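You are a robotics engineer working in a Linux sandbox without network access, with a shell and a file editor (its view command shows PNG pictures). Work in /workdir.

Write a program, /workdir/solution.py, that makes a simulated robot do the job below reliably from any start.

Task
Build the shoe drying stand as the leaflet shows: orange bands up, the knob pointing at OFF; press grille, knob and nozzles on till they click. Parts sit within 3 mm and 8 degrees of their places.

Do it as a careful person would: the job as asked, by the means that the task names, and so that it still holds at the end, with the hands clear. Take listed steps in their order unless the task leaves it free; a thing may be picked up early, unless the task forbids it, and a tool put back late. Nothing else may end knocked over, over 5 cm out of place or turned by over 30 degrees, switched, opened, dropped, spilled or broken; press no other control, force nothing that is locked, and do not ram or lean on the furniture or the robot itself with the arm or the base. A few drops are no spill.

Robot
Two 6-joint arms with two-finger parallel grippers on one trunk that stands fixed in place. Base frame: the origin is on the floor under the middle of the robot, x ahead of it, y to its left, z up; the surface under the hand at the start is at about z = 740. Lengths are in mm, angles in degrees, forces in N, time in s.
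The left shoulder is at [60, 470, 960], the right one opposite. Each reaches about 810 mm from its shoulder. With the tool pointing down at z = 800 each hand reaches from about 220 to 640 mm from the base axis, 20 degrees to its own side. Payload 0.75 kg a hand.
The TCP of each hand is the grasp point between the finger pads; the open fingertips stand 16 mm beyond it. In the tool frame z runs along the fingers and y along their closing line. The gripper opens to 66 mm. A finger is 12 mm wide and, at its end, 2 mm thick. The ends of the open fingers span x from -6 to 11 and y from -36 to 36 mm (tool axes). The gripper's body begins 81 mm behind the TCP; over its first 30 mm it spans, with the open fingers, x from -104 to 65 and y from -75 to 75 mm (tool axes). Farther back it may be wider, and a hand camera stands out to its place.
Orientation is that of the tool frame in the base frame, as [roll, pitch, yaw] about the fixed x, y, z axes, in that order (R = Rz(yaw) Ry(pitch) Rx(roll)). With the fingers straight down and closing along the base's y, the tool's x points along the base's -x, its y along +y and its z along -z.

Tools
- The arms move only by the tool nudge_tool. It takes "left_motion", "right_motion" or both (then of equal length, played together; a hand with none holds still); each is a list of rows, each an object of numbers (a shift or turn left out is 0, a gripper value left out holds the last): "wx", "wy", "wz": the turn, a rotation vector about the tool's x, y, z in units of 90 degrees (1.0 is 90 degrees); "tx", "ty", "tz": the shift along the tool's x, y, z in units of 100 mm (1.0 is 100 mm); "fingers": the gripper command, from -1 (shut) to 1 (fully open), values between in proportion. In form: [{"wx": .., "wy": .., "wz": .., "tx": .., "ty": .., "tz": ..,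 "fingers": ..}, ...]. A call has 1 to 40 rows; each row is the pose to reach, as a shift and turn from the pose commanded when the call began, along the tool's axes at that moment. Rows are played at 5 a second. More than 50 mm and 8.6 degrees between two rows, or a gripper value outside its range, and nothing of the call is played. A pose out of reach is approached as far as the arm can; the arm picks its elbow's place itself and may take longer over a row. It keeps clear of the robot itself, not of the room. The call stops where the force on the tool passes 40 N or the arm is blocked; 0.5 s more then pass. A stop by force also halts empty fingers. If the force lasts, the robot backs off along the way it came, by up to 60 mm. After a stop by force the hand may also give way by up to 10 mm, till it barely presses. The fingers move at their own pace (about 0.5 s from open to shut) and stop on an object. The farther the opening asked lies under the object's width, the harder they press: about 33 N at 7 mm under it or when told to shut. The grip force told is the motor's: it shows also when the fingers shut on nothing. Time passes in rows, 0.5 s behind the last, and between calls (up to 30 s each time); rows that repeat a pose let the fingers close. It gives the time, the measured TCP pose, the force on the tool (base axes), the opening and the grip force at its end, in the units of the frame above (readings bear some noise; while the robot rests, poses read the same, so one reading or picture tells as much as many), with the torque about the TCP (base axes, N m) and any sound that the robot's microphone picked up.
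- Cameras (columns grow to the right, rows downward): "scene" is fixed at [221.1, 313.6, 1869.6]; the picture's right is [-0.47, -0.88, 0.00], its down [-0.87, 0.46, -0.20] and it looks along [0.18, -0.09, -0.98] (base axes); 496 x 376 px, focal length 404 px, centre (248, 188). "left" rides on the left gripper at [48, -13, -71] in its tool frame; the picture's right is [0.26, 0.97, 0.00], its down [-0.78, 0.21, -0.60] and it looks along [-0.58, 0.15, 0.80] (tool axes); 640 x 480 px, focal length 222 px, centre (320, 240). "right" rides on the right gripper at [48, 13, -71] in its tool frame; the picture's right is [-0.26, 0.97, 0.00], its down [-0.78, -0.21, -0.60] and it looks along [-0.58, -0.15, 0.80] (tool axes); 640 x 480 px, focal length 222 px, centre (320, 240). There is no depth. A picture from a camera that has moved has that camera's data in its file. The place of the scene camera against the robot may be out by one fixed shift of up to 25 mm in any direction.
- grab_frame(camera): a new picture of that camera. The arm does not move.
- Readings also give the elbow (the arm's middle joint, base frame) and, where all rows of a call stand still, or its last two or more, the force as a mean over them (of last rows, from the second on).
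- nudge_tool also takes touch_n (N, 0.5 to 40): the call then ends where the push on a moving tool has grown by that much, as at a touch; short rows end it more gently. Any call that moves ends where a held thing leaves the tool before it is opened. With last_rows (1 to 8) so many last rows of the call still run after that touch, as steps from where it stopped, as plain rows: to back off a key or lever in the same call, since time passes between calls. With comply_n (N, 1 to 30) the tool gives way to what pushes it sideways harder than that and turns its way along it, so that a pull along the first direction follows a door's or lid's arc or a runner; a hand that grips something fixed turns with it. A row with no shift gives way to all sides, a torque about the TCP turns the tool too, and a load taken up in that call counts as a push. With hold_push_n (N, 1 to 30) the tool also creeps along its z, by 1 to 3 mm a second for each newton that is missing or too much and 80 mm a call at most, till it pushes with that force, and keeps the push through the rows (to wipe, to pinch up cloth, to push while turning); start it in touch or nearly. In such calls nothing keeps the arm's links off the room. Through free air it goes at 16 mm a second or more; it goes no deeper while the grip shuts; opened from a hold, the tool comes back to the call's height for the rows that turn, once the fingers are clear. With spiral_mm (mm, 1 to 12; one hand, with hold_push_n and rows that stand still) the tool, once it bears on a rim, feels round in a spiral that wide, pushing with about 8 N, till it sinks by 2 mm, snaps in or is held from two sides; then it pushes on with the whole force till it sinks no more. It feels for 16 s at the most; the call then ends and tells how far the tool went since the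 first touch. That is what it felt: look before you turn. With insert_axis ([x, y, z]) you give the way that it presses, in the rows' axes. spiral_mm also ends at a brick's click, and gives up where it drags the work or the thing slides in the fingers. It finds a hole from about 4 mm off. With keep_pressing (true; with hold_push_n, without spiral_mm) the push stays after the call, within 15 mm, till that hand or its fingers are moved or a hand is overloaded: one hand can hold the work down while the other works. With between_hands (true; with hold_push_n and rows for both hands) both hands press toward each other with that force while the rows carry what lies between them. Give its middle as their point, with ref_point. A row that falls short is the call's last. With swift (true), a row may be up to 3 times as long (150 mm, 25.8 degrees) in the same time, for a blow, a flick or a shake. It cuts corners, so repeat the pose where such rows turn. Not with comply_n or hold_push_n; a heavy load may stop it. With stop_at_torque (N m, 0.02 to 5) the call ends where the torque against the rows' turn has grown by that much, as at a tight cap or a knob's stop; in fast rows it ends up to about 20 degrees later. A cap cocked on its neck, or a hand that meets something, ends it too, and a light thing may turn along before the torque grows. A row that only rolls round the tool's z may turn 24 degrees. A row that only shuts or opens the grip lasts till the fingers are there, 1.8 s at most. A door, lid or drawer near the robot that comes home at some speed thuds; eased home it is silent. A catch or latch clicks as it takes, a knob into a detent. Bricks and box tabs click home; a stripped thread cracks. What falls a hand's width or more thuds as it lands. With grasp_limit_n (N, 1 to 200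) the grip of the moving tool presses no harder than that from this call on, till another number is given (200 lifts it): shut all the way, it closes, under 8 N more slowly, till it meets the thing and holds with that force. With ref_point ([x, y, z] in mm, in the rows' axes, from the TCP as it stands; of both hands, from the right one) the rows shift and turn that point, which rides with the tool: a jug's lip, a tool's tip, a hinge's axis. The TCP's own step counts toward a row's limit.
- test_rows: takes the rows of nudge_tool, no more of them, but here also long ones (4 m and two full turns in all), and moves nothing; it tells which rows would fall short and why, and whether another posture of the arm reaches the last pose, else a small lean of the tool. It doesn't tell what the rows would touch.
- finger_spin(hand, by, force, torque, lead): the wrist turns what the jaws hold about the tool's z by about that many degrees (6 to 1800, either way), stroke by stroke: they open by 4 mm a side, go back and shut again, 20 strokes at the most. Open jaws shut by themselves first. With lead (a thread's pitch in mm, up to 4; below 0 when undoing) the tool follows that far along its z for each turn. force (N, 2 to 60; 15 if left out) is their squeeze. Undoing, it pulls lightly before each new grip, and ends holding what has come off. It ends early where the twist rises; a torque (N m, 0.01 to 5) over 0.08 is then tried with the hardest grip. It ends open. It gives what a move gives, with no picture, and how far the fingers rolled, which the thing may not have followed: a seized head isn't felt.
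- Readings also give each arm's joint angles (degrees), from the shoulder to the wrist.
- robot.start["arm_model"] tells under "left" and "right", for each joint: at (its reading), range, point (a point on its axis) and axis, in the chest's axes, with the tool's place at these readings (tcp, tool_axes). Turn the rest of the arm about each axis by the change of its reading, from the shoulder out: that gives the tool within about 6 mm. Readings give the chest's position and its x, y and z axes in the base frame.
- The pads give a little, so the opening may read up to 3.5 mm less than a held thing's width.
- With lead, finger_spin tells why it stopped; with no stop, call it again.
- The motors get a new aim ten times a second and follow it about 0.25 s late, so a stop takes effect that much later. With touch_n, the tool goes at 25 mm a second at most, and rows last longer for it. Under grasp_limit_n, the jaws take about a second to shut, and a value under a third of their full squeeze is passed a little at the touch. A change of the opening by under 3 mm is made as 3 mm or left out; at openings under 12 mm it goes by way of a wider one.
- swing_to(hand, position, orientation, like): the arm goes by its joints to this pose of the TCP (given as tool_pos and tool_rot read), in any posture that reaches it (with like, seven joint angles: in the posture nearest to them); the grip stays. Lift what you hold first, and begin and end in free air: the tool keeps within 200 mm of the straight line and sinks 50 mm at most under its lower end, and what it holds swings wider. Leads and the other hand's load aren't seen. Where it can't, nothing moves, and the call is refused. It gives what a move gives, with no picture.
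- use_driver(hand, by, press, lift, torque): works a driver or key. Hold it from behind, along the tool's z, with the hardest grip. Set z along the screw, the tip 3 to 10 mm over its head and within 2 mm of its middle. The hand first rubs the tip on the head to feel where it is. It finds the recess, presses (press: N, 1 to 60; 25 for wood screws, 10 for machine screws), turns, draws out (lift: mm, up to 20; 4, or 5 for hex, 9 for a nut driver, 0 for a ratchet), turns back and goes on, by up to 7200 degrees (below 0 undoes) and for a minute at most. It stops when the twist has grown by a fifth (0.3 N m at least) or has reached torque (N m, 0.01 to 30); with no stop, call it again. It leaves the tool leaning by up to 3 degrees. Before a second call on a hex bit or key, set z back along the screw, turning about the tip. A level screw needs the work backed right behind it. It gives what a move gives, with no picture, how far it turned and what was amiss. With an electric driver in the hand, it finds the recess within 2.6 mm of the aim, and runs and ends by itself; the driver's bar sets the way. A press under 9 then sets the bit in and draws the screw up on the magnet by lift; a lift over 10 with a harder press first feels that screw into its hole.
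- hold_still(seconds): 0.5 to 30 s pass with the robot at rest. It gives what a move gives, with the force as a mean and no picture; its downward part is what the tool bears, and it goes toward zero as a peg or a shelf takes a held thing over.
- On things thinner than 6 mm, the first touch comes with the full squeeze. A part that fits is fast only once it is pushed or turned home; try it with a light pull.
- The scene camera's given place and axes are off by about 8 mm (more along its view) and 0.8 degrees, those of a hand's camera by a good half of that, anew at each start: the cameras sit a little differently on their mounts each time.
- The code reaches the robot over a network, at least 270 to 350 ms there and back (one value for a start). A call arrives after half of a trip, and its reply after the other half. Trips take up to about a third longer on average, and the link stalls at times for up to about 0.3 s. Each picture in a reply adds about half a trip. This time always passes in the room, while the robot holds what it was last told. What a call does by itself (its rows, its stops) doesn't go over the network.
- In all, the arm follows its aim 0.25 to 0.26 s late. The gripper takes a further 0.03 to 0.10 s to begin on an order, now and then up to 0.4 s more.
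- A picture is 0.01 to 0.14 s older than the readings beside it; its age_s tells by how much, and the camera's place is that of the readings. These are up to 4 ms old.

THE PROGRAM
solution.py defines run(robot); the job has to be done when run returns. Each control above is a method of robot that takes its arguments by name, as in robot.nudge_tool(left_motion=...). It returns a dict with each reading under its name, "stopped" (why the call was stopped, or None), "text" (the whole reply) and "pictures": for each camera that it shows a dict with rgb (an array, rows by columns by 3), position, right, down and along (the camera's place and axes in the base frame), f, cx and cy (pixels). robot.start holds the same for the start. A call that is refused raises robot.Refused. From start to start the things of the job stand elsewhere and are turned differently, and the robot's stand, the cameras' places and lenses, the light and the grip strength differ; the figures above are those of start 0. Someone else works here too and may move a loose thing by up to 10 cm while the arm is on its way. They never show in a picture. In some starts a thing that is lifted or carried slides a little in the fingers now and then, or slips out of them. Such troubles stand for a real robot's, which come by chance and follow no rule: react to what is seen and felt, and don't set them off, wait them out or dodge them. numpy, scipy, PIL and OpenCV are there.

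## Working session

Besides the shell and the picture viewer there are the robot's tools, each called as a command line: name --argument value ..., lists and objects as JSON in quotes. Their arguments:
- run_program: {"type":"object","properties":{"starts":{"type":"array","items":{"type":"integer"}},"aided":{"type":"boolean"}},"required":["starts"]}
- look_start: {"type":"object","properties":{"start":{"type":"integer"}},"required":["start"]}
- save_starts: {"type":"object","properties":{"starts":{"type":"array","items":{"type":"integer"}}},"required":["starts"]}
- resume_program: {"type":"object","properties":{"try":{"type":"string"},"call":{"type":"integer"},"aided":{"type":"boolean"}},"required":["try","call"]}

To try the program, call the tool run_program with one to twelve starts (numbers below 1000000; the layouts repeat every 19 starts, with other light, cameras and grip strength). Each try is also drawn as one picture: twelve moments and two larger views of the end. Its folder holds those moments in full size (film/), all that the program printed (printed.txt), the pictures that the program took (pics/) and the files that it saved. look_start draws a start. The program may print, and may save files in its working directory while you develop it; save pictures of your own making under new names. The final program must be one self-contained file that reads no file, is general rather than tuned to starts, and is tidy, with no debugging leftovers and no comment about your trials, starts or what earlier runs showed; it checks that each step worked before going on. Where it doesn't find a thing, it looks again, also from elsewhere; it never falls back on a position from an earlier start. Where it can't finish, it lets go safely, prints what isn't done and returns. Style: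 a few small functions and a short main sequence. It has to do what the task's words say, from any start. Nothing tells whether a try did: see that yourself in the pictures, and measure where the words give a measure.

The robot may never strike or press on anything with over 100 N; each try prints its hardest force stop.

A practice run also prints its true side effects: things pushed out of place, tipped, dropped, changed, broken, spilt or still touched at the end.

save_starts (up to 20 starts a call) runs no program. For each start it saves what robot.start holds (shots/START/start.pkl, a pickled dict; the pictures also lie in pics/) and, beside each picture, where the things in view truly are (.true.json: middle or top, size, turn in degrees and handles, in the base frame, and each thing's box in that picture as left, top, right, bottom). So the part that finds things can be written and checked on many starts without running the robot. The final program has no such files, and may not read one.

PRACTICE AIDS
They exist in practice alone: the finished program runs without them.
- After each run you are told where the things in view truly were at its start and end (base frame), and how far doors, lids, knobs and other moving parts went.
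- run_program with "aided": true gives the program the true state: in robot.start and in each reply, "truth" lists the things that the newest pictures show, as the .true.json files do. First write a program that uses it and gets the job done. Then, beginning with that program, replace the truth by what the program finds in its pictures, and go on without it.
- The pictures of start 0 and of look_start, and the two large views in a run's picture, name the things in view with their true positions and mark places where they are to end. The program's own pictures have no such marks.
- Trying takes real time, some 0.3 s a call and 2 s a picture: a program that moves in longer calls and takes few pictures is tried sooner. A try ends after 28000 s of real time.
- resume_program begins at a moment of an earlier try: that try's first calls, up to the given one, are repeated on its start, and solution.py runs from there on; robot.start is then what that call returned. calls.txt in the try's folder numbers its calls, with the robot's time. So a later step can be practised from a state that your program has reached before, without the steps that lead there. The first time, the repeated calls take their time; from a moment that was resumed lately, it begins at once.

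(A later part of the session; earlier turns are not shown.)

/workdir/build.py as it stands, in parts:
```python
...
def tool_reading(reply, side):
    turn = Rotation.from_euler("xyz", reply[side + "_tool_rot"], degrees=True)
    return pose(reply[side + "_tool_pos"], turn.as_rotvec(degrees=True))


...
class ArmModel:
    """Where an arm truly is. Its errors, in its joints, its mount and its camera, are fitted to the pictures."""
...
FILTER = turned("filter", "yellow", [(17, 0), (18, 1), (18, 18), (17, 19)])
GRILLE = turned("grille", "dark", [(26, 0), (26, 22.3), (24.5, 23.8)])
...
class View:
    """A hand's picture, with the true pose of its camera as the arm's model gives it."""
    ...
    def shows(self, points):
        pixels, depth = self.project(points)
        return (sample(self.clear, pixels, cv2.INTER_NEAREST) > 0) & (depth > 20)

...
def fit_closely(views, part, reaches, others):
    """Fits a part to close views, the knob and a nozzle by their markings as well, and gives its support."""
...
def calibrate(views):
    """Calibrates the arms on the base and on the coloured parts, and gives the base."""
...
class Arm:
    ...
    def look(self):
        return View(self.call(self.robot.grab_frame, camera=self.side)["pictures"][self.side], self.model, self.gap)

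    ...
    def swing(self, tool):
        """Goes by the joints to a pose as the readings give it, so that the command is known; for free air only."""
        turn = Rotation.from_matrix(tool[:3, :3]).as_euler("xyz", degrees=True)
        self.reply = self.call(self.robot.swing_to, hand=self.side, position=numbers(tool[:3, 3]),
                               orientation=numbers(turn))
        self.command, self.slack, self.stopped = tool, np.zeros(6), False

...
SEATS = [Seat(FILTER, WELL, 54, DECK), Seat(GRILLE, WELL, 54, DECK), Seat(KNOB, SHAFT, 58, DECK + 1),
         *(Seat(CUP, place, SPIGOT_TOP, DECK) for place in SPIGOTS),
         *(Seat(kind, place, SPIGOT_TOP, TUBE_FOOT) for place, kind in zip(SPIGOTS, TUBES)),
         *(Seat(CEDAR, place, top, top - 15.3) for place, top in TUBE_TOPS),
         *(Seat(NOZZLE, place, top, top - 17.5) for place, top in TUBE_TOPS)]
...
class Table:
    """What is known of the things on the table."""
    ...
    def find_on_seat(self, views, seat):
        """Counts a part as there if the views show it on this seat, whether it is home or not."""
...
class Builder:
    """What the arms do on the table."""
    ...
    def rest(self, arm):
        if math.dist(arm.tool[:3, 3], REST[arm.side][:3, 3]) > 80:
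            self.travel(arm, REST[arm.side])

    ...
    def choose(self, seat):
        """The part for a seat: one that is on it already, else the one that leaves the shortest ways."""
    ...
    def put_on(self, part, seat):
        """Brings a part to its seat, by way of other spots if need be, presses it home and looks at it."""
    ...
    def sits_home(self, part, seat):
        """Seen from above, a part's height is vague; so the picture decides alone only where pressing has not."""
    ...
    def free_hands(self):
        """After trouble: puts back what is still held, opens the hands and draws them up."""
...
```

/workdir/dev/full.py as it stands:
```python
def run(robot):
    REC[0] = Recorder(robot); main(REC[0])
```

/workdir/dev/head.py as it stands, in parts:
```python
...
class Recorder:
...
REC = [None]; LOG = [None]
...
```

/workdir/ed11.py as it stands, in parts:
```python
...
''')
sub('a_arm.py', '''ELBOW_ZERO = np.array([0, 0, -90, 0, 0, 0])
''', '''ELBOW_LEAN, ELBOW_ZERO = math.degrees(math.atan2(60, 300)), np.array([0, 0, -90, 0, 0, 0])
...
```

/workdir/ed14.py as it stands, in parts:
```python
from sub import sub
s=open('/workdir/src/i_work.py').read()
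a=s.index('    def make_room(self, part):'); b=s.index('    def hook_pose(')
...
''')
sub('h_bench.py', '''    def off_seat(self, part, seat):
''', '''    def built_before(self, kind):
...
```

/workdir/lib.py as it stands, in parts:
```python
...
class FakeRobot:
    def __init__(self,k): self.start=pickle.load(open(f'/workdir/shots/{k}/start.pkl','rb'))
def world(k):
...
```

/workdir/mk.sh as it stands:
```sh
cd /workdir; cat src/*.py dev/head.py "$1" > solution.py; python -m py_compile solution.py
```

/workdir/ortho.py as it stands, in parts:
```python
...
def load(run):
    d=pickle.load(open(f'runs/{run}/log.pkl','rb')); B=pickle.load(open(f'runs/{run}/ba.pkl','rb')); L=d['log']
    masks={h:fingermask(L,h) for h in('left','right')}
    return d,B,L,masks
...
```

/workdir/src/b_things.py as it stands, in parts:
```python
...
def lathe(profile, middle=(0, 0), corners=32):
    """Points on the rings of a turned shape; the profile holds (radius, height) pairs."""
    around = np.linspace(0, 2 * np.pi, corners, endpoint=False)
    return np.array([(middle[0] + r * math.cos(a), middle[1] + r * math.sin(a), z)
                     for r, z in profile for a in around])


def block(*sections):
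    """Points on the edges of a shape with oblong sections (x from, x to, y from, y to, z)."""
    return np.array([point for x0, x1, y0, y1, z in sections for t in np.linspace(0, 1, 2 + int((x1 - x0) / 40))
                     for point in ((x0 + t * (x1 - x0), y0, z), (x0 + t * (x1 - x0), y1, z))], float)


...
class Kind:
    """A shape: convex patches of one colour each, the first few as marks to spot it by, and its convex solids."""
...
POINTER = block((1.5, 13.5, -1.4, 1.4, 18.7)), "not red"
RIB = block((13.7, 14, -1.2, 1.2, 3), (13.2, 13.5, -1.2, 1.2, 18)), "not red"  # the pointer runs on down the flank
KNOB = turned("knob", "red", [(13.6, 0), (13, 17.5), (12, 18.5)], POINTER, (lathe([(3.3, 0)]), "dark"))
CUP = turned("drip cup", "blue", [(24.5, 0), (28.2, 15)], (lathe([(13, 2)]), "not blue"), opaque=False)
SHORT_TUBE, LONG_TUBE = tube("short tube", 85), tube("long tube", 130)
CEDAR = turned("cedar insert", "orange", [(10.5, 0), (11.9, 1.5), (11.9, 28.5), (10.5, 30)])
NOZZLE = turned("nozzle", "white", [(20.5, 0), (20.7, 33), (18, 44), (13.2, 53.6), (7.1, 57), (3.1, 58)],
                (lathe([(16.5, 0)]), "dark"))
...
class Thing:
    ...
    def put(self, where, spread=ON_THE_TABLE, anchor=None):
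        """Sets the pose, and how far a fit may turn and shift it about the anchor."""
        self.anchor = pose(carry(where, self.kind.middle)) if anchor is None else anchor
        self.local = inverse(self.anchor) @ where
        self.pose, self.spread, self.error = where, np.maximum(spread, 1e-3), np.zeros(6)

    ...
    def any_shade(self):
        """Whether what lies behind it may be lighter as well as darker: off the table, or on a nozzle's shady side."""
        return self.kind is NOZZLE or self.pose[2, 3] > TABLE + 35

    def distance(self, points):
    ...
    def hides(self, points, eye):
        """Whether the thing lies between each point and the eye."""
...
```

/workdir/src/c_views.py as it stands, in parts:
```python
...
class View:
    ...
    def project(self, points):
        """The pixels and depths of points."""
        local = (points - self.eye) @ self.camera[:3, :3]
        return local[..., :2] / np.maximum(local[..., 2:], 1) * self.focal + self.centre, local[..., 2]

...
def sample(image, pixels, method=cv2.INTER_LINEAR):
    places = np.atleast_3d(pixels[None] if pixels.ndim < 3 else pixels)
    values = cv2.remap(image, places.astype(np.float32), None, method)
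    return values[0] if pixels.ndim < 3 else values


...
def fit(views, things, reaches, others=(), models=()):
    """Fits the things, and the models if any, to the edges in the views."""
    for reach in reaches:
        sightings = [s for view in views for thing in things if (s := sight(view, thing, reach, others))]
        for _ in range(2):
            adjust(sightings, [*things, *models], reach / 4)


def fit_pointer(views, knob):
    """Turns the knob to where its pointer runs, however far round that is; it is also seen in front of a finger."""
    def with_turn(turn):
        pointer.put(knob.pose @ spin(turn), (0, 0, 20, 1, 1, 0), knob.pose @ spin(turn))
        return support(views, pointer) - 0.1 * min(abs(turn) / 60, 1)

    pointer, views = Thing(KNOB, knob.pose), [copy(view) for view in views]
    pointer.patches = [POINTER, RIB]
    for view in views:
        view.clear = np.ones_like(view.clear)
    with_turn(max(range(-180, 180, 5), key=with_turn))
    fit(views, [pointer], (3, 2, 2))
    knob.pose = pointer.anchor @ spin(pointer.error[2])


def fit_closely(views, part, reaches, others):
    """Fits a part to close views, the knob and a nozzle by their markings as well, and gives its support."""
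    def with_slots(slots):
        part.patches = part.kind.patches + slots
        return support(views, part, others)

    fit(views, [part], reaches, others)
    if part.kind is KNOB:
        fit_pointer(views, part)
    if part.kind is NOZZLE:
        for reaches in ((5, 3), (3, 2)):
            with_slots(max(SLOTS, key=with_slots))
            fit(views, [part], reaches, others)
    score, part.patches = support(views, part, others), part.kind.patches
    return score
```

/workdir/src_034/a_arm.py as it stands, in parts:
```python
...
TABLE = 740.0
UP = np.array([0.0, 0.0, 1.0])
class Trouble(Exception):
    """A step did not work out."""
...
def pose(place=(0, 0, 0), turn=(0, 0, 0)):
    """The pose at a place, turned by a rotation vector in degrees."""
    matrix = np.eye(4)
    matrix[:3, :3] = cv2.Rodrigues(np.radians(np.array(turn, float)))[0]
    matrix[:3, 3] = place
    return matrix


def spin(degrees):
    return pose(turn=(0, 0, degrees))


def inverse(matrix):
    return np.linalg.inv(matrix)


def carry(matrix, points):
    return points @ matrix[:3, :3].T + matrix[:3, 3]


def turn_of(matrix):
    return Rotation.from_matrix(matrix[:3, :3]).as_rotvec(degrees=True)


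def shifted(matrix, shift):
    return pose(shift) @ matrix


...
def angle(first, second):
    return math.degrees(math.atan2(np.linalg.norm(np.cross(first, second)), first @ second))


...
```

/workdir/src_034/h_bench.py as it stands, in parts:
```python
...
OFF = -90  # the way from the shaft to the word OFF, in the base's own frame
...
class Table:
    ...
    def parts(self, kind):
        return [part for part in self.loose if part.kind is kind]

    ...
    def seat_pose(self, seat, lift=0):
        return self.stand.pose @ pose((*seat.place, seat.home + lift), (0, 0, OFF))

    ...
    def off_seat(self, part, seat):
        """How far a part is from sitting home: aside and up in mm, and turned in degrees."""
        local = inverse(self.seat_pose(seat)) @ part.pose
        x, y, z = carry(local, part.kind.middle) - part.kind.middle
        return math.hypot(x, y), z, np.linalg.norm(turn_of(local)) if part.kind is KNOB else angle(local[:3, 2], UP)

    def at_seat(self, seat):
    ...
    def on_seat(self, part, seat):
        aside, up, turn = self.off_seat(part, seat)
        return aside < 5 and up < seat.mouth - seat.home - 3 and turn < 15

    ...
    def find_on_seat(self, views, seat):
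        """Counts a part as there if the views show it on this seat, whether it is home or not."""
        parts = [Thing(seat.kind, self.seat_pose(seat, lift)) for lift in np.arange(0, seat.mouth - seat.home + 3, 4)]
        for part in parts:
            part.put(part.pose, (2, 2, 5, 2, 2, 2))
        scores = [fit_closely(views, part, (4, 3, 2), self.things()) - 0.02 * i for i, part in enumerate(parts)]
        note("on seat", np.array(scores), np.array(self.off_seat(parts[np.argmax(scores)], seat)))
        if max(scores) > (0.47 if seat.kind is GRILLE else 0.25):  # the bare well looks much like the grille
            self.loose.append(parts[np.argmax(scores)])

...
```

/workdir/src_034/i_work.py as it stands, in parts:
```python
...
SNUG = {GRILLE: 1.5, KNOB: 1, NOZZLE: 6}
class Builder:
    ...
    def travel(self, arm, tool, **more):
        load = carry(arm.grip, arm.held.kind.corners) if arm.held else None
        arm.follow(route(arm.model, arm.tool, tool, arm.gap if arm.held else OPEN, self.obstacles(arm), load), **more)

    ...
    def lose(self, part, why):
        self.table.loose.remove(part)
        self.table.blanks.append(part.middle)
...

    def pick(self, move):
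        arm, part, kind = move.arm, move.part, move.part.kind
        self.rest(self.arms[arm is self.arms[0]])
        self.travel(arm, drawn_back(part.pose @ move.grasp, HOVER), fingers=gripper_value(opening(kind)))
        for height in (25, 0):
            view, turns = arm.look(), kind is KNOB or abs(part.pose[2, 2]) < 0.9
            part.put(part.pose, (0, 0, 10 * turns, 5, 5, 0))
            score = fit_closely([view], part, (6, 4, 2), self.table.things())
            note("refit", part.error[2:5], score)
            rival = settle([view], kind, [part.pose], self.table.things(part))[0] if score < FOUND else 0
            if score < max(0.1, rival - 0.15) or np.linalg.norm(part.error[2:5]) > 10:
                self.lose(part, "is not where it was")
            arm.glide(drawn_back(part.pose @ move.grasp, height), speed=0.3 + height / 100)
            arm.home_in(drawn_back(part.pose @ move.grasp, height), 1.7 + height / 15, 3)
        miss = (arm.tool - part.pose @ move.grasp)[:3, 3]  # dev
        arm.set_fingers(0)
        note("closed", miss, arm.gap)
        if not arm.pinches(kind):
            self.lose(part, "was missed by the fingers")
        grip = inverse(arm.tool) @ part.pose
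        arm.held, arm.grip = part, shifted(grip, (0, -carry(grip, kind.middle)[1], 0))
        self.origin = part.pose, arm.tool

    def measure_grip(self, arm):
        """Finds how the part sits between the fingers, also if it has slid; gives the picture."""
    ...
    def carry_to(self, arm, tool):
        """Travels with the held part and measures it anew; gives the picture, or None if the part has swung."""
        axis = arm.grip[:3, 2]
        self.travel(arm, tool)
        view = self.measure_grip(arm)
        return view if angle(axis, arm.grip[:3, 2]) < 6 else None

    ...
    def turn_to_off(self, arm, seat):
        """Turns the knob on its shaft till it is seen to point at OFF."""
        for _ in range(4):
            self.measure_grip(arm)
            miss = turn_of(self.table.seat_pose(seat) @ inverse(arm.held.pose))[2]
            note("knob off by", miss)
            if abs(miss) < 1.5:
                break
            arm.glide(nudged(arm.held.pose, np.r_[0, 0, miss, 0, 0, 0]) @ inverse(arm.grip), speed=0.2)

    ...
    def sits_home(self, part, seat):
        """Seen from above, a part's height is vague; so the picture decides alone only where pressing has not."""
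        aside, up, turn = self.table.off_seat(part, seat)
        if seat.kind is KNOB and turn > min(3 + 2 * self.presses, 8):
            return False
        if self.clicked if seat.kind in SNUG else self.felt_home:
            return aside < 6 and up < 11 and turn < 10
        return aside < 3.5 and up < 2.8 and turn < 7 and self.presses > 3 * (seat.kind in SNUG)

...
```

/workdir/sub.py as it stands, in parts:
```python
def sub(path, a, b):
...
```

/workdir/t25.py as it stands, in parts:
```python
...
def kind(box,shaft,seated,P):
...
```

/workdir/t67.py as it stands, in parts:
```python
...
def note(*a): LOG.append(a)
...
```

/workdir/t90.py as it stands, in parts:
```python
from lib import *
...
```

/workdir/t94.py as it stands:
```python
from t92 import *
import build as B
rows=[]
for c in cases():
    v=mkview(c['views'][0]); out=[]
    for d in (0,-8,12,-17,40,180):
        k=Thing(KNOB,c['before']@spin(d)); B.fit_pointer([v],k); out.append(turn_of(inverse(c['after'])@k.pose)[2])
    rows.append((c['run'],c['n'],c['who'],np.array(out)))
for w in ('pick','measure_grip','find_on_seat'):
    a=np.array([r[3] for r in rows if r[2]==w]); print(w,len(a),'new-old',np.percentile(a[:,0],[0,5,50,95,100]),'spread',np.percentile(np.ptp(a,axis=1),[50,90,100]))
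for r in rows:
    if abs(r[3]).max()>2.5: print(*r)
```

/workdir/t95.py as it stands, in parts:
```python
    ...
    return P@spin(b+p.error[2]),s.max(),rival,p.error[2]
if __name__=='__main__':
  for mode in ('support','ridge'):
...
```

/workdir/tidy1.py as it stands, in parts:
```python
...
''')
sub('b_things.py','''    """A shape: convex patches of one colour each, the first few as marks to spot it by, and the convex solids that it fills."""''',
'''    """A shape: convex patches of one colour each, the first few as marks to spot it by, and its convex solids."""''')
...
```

```bash
cd /workdir && cat > ed.py <<'E'
from sub import sub
sub('b_things.py','''RIB = block((13.7, 14, -1.2, 1.2, 3), (13.2, 13.5, -1.2, 1.2, 18)), "not red"  # the pointer runs on down the flank
''','')
sub('b_things.py','''(lathe([(3.3, 0)]), "dark"))
''','''(lathe([(3.3, 0)]), "dark"))
RIB = block((13.7, 14, -1.2, 1.2, 3), (13.2, 13.5, -1.2, 1.2, 18)), "not red"  # the pointer runs on down the flank
STRIPE = Kind("pointer", [POINTER, RIB], [KNOB.corners])
STRIPE_LINE = np.array([(r, 0, 18.7) for r in range(3, 13)] + [(14 - 0.03 * z, 0, z) for z in np.arange(4, 17, 1.5)])
''')
sub('b_things.py','''        return self.kind is NOZZLE or self.pose[2, 3] > TABLE + 35
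''','''        return self.kind is NOZZLE or (self.kind is not STRIPE and self.pose[2, 3] > TABLE + 35)
''')
s=open('src/c_views.py').read(); a=s.index('def fit_pointer'); b=s.index('def fit_closely')
s=s[:a]+'''def pale_stripe(view, knob, turn):
    """How much paler than on both sides of it the knob looks where its pointer would run after this turn."""
    lines = carry(knob.pose @ spin(turn), STRIPE_LINE[:, None] + [(0, -2.6, 0), (0, 0, 0), (0, 2.6, 0)])
    colours = sample(view.rgb, view.project(lines)[0])
    paleness = colours[..., 1:].mean(2) / (colours[..., 0] + 5)
    return (paleness[:, 1] - paleness[:, ::2].max(1)) @ ~knob.hides(lines[:, 1], view.eye)


def fit_pointer(views, knob):
    """Turns the knob to where its pointer runs, however far round that is; it is also seen in front of a finger."""
    score, turn = max((np.mean([pale_stripe(view, knob, turn) for view in views]), turn) for turn in range(0, 360, 3))
    guess, views = knob.pose @ spin(turn * (score > 1.2)), [copy(view) for view in views]
    stripe = Thing(STRIPE, guess)
    stripe.put(guess, (0, 0, 20, 1, 1, 0), guess)
    for view in views:
        view.clear = np.ones_like(view.clear)
    fit(views, [stripe], (3, 2, 2))
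    knob.pose = guess @ spin(stripe.error[2])


'''+s[b:]
open('src/c_views.py','w').write(s)
sub('h_bench.py','''aside and up in mm, and turned in degrees."""''','''aside and up in mm, and tilted in degrees."""''')
sub('h_bench.py','''        return math.hypot(x, y), z, np.linalg.norm(turn_of(local)) if part.kind is KNOB else angle(local[:3, 2], UP)
''','''        return math.hypot(x, y), z, angle(local[:3, 2], UP)

    def way_to_off(self, knob, seat):
        """The turn about the upright that makes the knob point at OFF."""
        return turn_of(self.seat_pose(seat) @ inverse(knob.pose))[2]
''')
sub('h_bench.py','''        aside, up, turn = self.off_seat(part, seat)
        return aside < 5 and up < seat.mouth - seat.home - 3 and turn < 15''','''        aside, up, tilt = self.off_seat(part, seat)
        return aside < 5 and up < seat.mouth - seat.home - 3 and tilt < 15''')
sub('h_bench.py','''np.array(self.off_seat(parts[np.argmax(scores)], seat)))''','''np.array(self.off_seat(parts[np.argmax(scores)], seat)), self.way_to_off(parts[np.argmax(scores)], seat))''')
sub('i_work.py','''            miss = turn_of(self.table.seat_pose(seat) @ inverse(arm.held.pose))[2]
''','''            miss = self.table.way_to_off(arm.held, seat)
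''')
sub('i_work.py','''        aside, up, turn = self.table.off_seat(part, seat)
        if seat.kind is KNOB and turn > min(3 + 2 * self.presses, 8):
            return False
        if self.clicked if seat.kind in SNUG else self.felt_home:
            return aside < 6 and up < 11 and turn < 10
        return aside < 3.5 and up < 2.8 and turn < 7 and''','''        aside, up, tilt = self.table.off_seat(part, seat)
        if seat.kind is KNOB and abs(self.table.way_to_off(part, seat)) > min(2.5 + 1.5 * self.presses, 7):
            return False
        if self.clicked if seat.kind in SNUG else self.felt_home:
            return aside < 6 and up < 11 and tilt < 10
        return aside < 3.5 and up < 2.8 and tilt < 7 and''')
sub('i_work.py','''        axis = arm.grip[:3, 2]
        self.travel(arm, tool)
        view = self.measure_grip(arm)
        return view if angle(axis, arm.grip[:3, 2]) < 6 else None''','''        grip = arm.grip
        self.travel(arm, tool)
        view = self.measure_grip(arm)
        return view if turned_by(grip, arm.grip) < 6 else None''')
sub('i_work.py','''            view, turns = arm.look(), kind is KNOB or abs(part.pose[2, 2]) < 0.9
            part.put(part.pose, (0, 0, 10 * turns, 5, 5, 0))''','''            view, before, turns = arm.look(), part.pose, kind is KNOB or abs(part.pose[2, 2]) < 0.9
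            part.put(part.pose, (0, 0, 10 * turns, 5, 5, 0))''')
sub('i_work.py','''                self.lose(part, "is not where it was")
''','''                self.lose(part, "is not where it was")
            if turned_by(before, part.pose) > 20:
                raise Trouble(f"the {kind.name} stands turned")
''')
sub('a_arm.py','''def shifted(matrix, shift):''','''def turned_by(first, second):
    return np.linalg.norm(turn_of(inverse(first) @ second))


def shifted(matrix, shift):''')
E
python ed.py; grep -n "norm(turn_of" src/*.py | cut -c1-170; python t94.py
```

```text
src/a_arm.py:60:    return np.linalg.norm(turn_of(inverse(first) @ second))
src/f_hand.py:91:        lengths = [max(math.dist(a[:3, 3], b[:3, 3]) / 32, np.linalg.norm(turn_of(inverse(a) @ b)) / 6.5) / speed + 1e-6
pick 52 new-old [-1.31 -1.19 -0.18  0.85  2.1 ] spread [0.16 0.52 1.1 ]
measure_grip 59 new-old [-3.57 -1.49 -0.21  1.47  8.26] spread [0.36 1.48 4.22]
find_on_seat 22 new-old [-1.46 -1.29  0.03  0.62  1.94] spread [0.19 0.58 0.79]
033_start89 111 measure_grip [8.26 6.4  8.26 6.4  6.4  8.26]
033_start89 113 measure_grip [-3.07 -3.1  -3.07 -3.1  -3.1  -3.07]
034_start104 118 pick [2.1  2.63 2.1  2.63 2.63 2.1 ]
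034_start104 122 measure_grip [3.84 2.91 3.84 2.91 2.91 3.84]
034_start104 128 measure_grip [0.29 0.61 4.51 0.61 0.61 0.29]
034_start105 108 measure_grip [-3.57 -2.14 -3.57 -2.14 -2.14 -3.57]
```

```bash
cd /workdir && python - <<'E'
from sub import sub
sub('f_hand.py','np.linalg.norm(turn_of(inverse(a) @ b)) / 6.5)','turned_by(a, b) / 6.5)')
E
cat > t96.py <<'E'
from lib import *
from PIL import Image
def run_pics(run,k):
    start=pickle.load(open(f'/workdir/shots/{k}/start.pkl','rb')); M={s:ArmModel(start,s) for s in('left','right')}
    fs=[f for f in sorted(glob.glob(f'/workdir/runs/{run}_start{k}/pics/*.png'),key=lambda f:int(os.path.basename(f).split('_')[0])) if '/000_' not in f]
    def view(f,gap=66):
        j=json.load(open(f[:-4]+'.json')); j['rgb']=np.array(Image.open(f).convert('RGB')); return View(j,M[f[:-4].split('_')[-1]],gap)
    return M,fs,view
if __name__=='__main__':
  for k in sys.argv[2:]:
    M,fs,view=run_pics(sys.argv[1],k); V=[view(f) for f in fs[:22]]; stand=calibrate(V); del V
    t=Table.__new__(Table); t.stand=stand; seat=SEATS[2]; out=[]
    for f in fs[22:]:
        v=view(f,43); knob=Thing(KNOB,t.seat_pose(seat)); top=carry(knob.pose,np.array([0,0,18.]))
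        if math.dist(v.eye,top)>260 or not v.shows(top[None])[0] or angle(v.eye-top,UP)>62: continue
        knob.put(knob.pose,(1,1,5,2,2,1)); s=fit_closely([v],knob,(4,3,2),[stand])
        if s>0.45 and pale_stripe(v,knob,0)>2.5: out.append((int(os.path.basename(f).split('_')[0]),-t.way_to_off(knob,seat)))
    print(k,'median %.1f'%np.median([o[1] for o in out]) if out else None,' '.join('%d:%.1f'%o for o in out),flush=True)
E
(python t96.py 035 108 109 110 112 113 114 > /tmp/a.txt 2>&1 &); sleep 2; python t96.py 035 115 116 117 118 119 120 > /tmp/b.txt 2>&1; sleep 15; cat /tmp/a.txt /tmp/b.txt | cut -c1-250
```

```text
108 median -3.3 152:-3.8 214:-3.1 224:-2.3 491:-3.5
109 median 3.9 165:4.1 231:5.3 240:4.5 251:4.3 261:3.3 288:3.3 306:3.7 315:2.6 325:1.7 362:5.1
110 median 0.1 137:0.1 277:0.9 286:0.5 353:-1.2 407:0.0 457:0.1
112 median 0.8 127:0.5 134:0.8 188:-0.4 197:0.1 360:1.2 444:1.5 446:1.7
113 median 1.4 129:1.4 136:1.7 196:2.2 208:-0.8 218:1.4 337:1.2 350:-2.3 444:0.3 457:2.5
114 median 0.0 133:-0.3 232:-0.6 386:0.9 408:0.4
115 median -1.3 152:-1.6 181:-0.7 191:-1.4 243:-0.9 245:-1.3 266:-1.3 277:-1.3 287:-1.0
116 median -0.1 122:0.3 129:-0.2 177:-0.0 187:-1.1 313:-0.6 455:0.6
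117 median -14.8 123:-14.8 130:-14.1 168:-15.0 181:-14.0 193:-15.3 510:-13.6 537:-15.3
118 median 0.9 130:0.1 289:-1.2 298:1.6 300:1.7
119 median -0.6 130:0.1 182:-0.9 192:0.1 201:0.5 211:0.0 238:-1.6 296:-1.4 305:-0.7 352:-0.6
120 median 0.5 130:0.3 286:0.8 288:1.2 343:-1.7
```

```bash
cd /workdir; cat > dev/e12.py <<'E'
def run(robot):
    import json, os
    from PIL import Image
    REC[0] = R = Recorder(robot)
    now = robot.start; R.start = pickle.load(open('/workdir/shots/117/start.pkl', 'rb'))
    b = Builder(R); M = {a.side: a.model for a in b.arms}
    def view(f):
        j = json.load(open(f[:-4] + '.json')); j['rgb'] = np.array(Image.open(f).convert('RGB')); return View(j, M[f[:-4].split('_')[-1]], 66)
    t = b.table = Table([view(f) for f in sorted(glob.glob('/workdir/runs/035_start117/pics/*.png'))[3:25]])
    t.loose = [p for p in t.loose if p.kind not in (FILTER, GRILLE, KNOB)]
    t.seated = {s: Thing(s.kind, t.seat_pose(s)) for s in SEATS[:2]}
    b.rounds = 1
    for a in b.arms: a.reply = now
    for a in b.arms: a.swing(tool_reading(now, a.side))
    arm, seat = b.arms[0], SEATS[2]
    t.find_on_seat([arm.look()], seat); arm.snaps = 1; b.presses = 1
    for _ in range(3):
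        part = b.choose(seat)
        note('home?', b.sits_home(part, seat), t.way_to_off(part, seat), b.clicked)
        if b.sits_home(part, seat): break
        try: b.put_on(part, seat)
        except Trouble as e: note('TROUBLE', e); b.free_hands()
    for a in b.arms: b.rest(a)
E
bash mk.sh dev/e12.py
```

```text
(no output)
```

resume_program --try "035_start117" --call 103

```text
start 117: the program ran to its end; ended at 351 s after 19 calls; force stops 0; side effects: none; picture: runs/037_start117/film.png
truly, at the start (base frame, mm): drying stand base middle [563.0, 275.0, 778.0], turned -90.0 degrees; drip cup middle [327.0, 554.0, 747.0], turned 0.0 degrees; short air tube middle [704.0, 162.0, 782.0], turned 125.0 degrees; cedar insert middle [698.0, 477.0, 755.0], turned 73.0 degrees; drip cup middle [555.0, -112.0, 747.0], turned -119.0 degrees; short air tube middle [681.0, 286.0, 782.0], turned -42.0 degrees; cedar insert middle [400.0, 521.0, 755.0], turned -106.0 degrees; drip cup middle [479.0, 540.0, 747.0], turned -140.0 degrees; long air tube middle [497.0, -6.0, 805.0], turned -10.0 degrees; cedar insert middle [392.0, -198.0, 755.0], turned -120.0 degrees; drip cup middle [376.0, -23.0, 747.0], turned 178.0 degrees; long air tube middle [566.0, 543.0, 805.0], turned 11.0 degrees; cedar insert middle [350.0, 143.0, 755.0], turned -136.0 degrees; air filter middle [444.0, 107.0, 749.0], turned -73.0 degrees; air nozzle middle [368.0, 724.0, 761.0], turned 27.0 degrees; air nozzle middle [546.0, 731.0, 761.0], turned 98.0 degrees
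truly, at the end (base frame, mm): drying stand base middle [563.0, 275.0, 778.0], turned -90.0 degrees; drip cup middle [327.0, 554.0, 747.0], turned 0.0 degrees; short air tube middle [704.0, 162.0, 782.0], turned 125.0 degrees; cedar insert middle [698.0, 477.0, 755.0], turned 73.0 degrees; drip cup middle [555.0, -112.0, 747.0], turned -119.0 degrees; short air tube middle [681.0, 286.0, 782.0], turned -42.0 degrees; cedar insert middle [400.0, 521.0, 755.0], turned -106.0 degrees; drip cup middle [479.0, 540.0, 747.0], turned -140.0 degrees; long air tube middle [497.0, -6.0, 805.0], turned -10.0 degrees; cedar insert middle [392.0, -198.0, 755.0], turned -120.0 degrees; drip cup middle [376.0, -23.0, 747.0], turned 178.0 degrees; long air tube middle [566.0, 543.0, 805.0], turned 11.0 degrees; cedar insert middle [350.0, 143.0, 755.0], turned -136.0 degrees; air filter middle [524.0, 363.0, 795.0], turned -73.0 degrees; air nozzle middle [368.0, 724.0, 761.0], turned 27.0 degrees; air nozzle middle [546.0, 731.0, 761.0], turned 98.0 degrees
```

```bash
cd /workdir && cut -c1-200 runs/037_start117/log.txt | tail -32; python t90.py 037_start117 0,0,0 $(ls runs/037_start117/pics/*_left.png | xargs -n1 basename | cut -d_ -f1 | tail -8)
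```

```text
0 t0 search drip cup [0.95 0.95 0.95 0.94] 0
0 t0 search long tube [0.83 0.83 0.83 0.77 0.77 0.77 0.37] 0
0 t0 search filter [0.91] 0
0 t0 search knob [0.9] 0
0 t0 search cedar insert [0.89 0.88 0.85 0.81 0.32 0.28 0.28] 0
0 t0 search nozzle [0.92 0.79 0.79 0.73 0.26 0.25 0.23] 0
0 t0 search short tube [0.77 0.75 0.74 0.74 0.74 0.73 0.24] 0
0 t0 search grille [0.86 0.5  0.37 0.32 0.32 0.27 0.23] 0
3 t313 on seat [0.7  0.7  0.59 0.46] [ 0.47 -0.77  0.77] 15.09
3 t313 home? False 15.09 True
3 t313 ===== knob left True 2.40 0.77 0.00
5 t324 refit [-0.59 -0.07  0.83] 0.65
7 t327 refit [-1.99 -0.09 -0.47] 0.66
9 t331 closed [ 0.   -0.26  0.99] 26.00
10 t331 in hand [ 0.61  1.13 -1.34] [-0.42  0.91 -0.37] 0.56
10 t331 knob off by 13.61
12 t336 in hand [ 0.44 -0.42  1.22] [ 0.35  0.36 -0.  ] 0.58
12 t336 knob off by 1.54
14 t338 in hand [ 0.14  0.29 -0.1 ] [ 0.14  0.03 -0.16] 0.61
14 t338 knob off by -0.06
15 t340 down 0.05
18 t344 on seat [0.65 0.64 0.39 0.2 ] [ 1.38 -0.17  1.36] -0.34
18 t344 home? True -0.34 True
```

View /tmp/k.png

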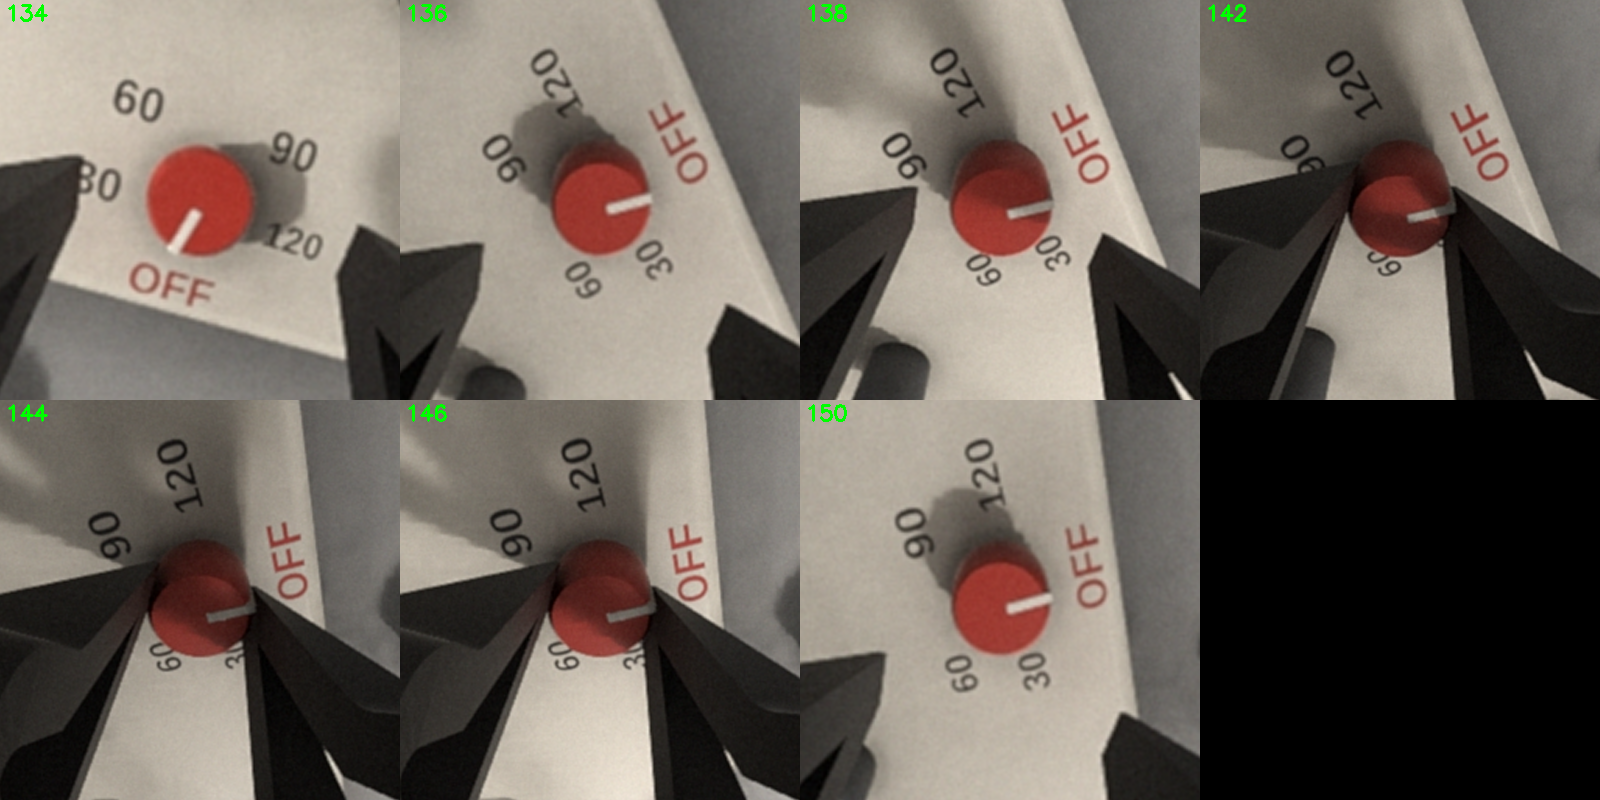

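```bash
cd /workdir; cp -r src src_038; python mkfinal.py /tmp/final.py; bash mk.sh dev/full.py; df -h /workdir | tail -1
```

```text
1687 lines; note 0 open 0 ; over 120: 0 longest 120
/dev/vda        252G   27G   55G  33% /
```

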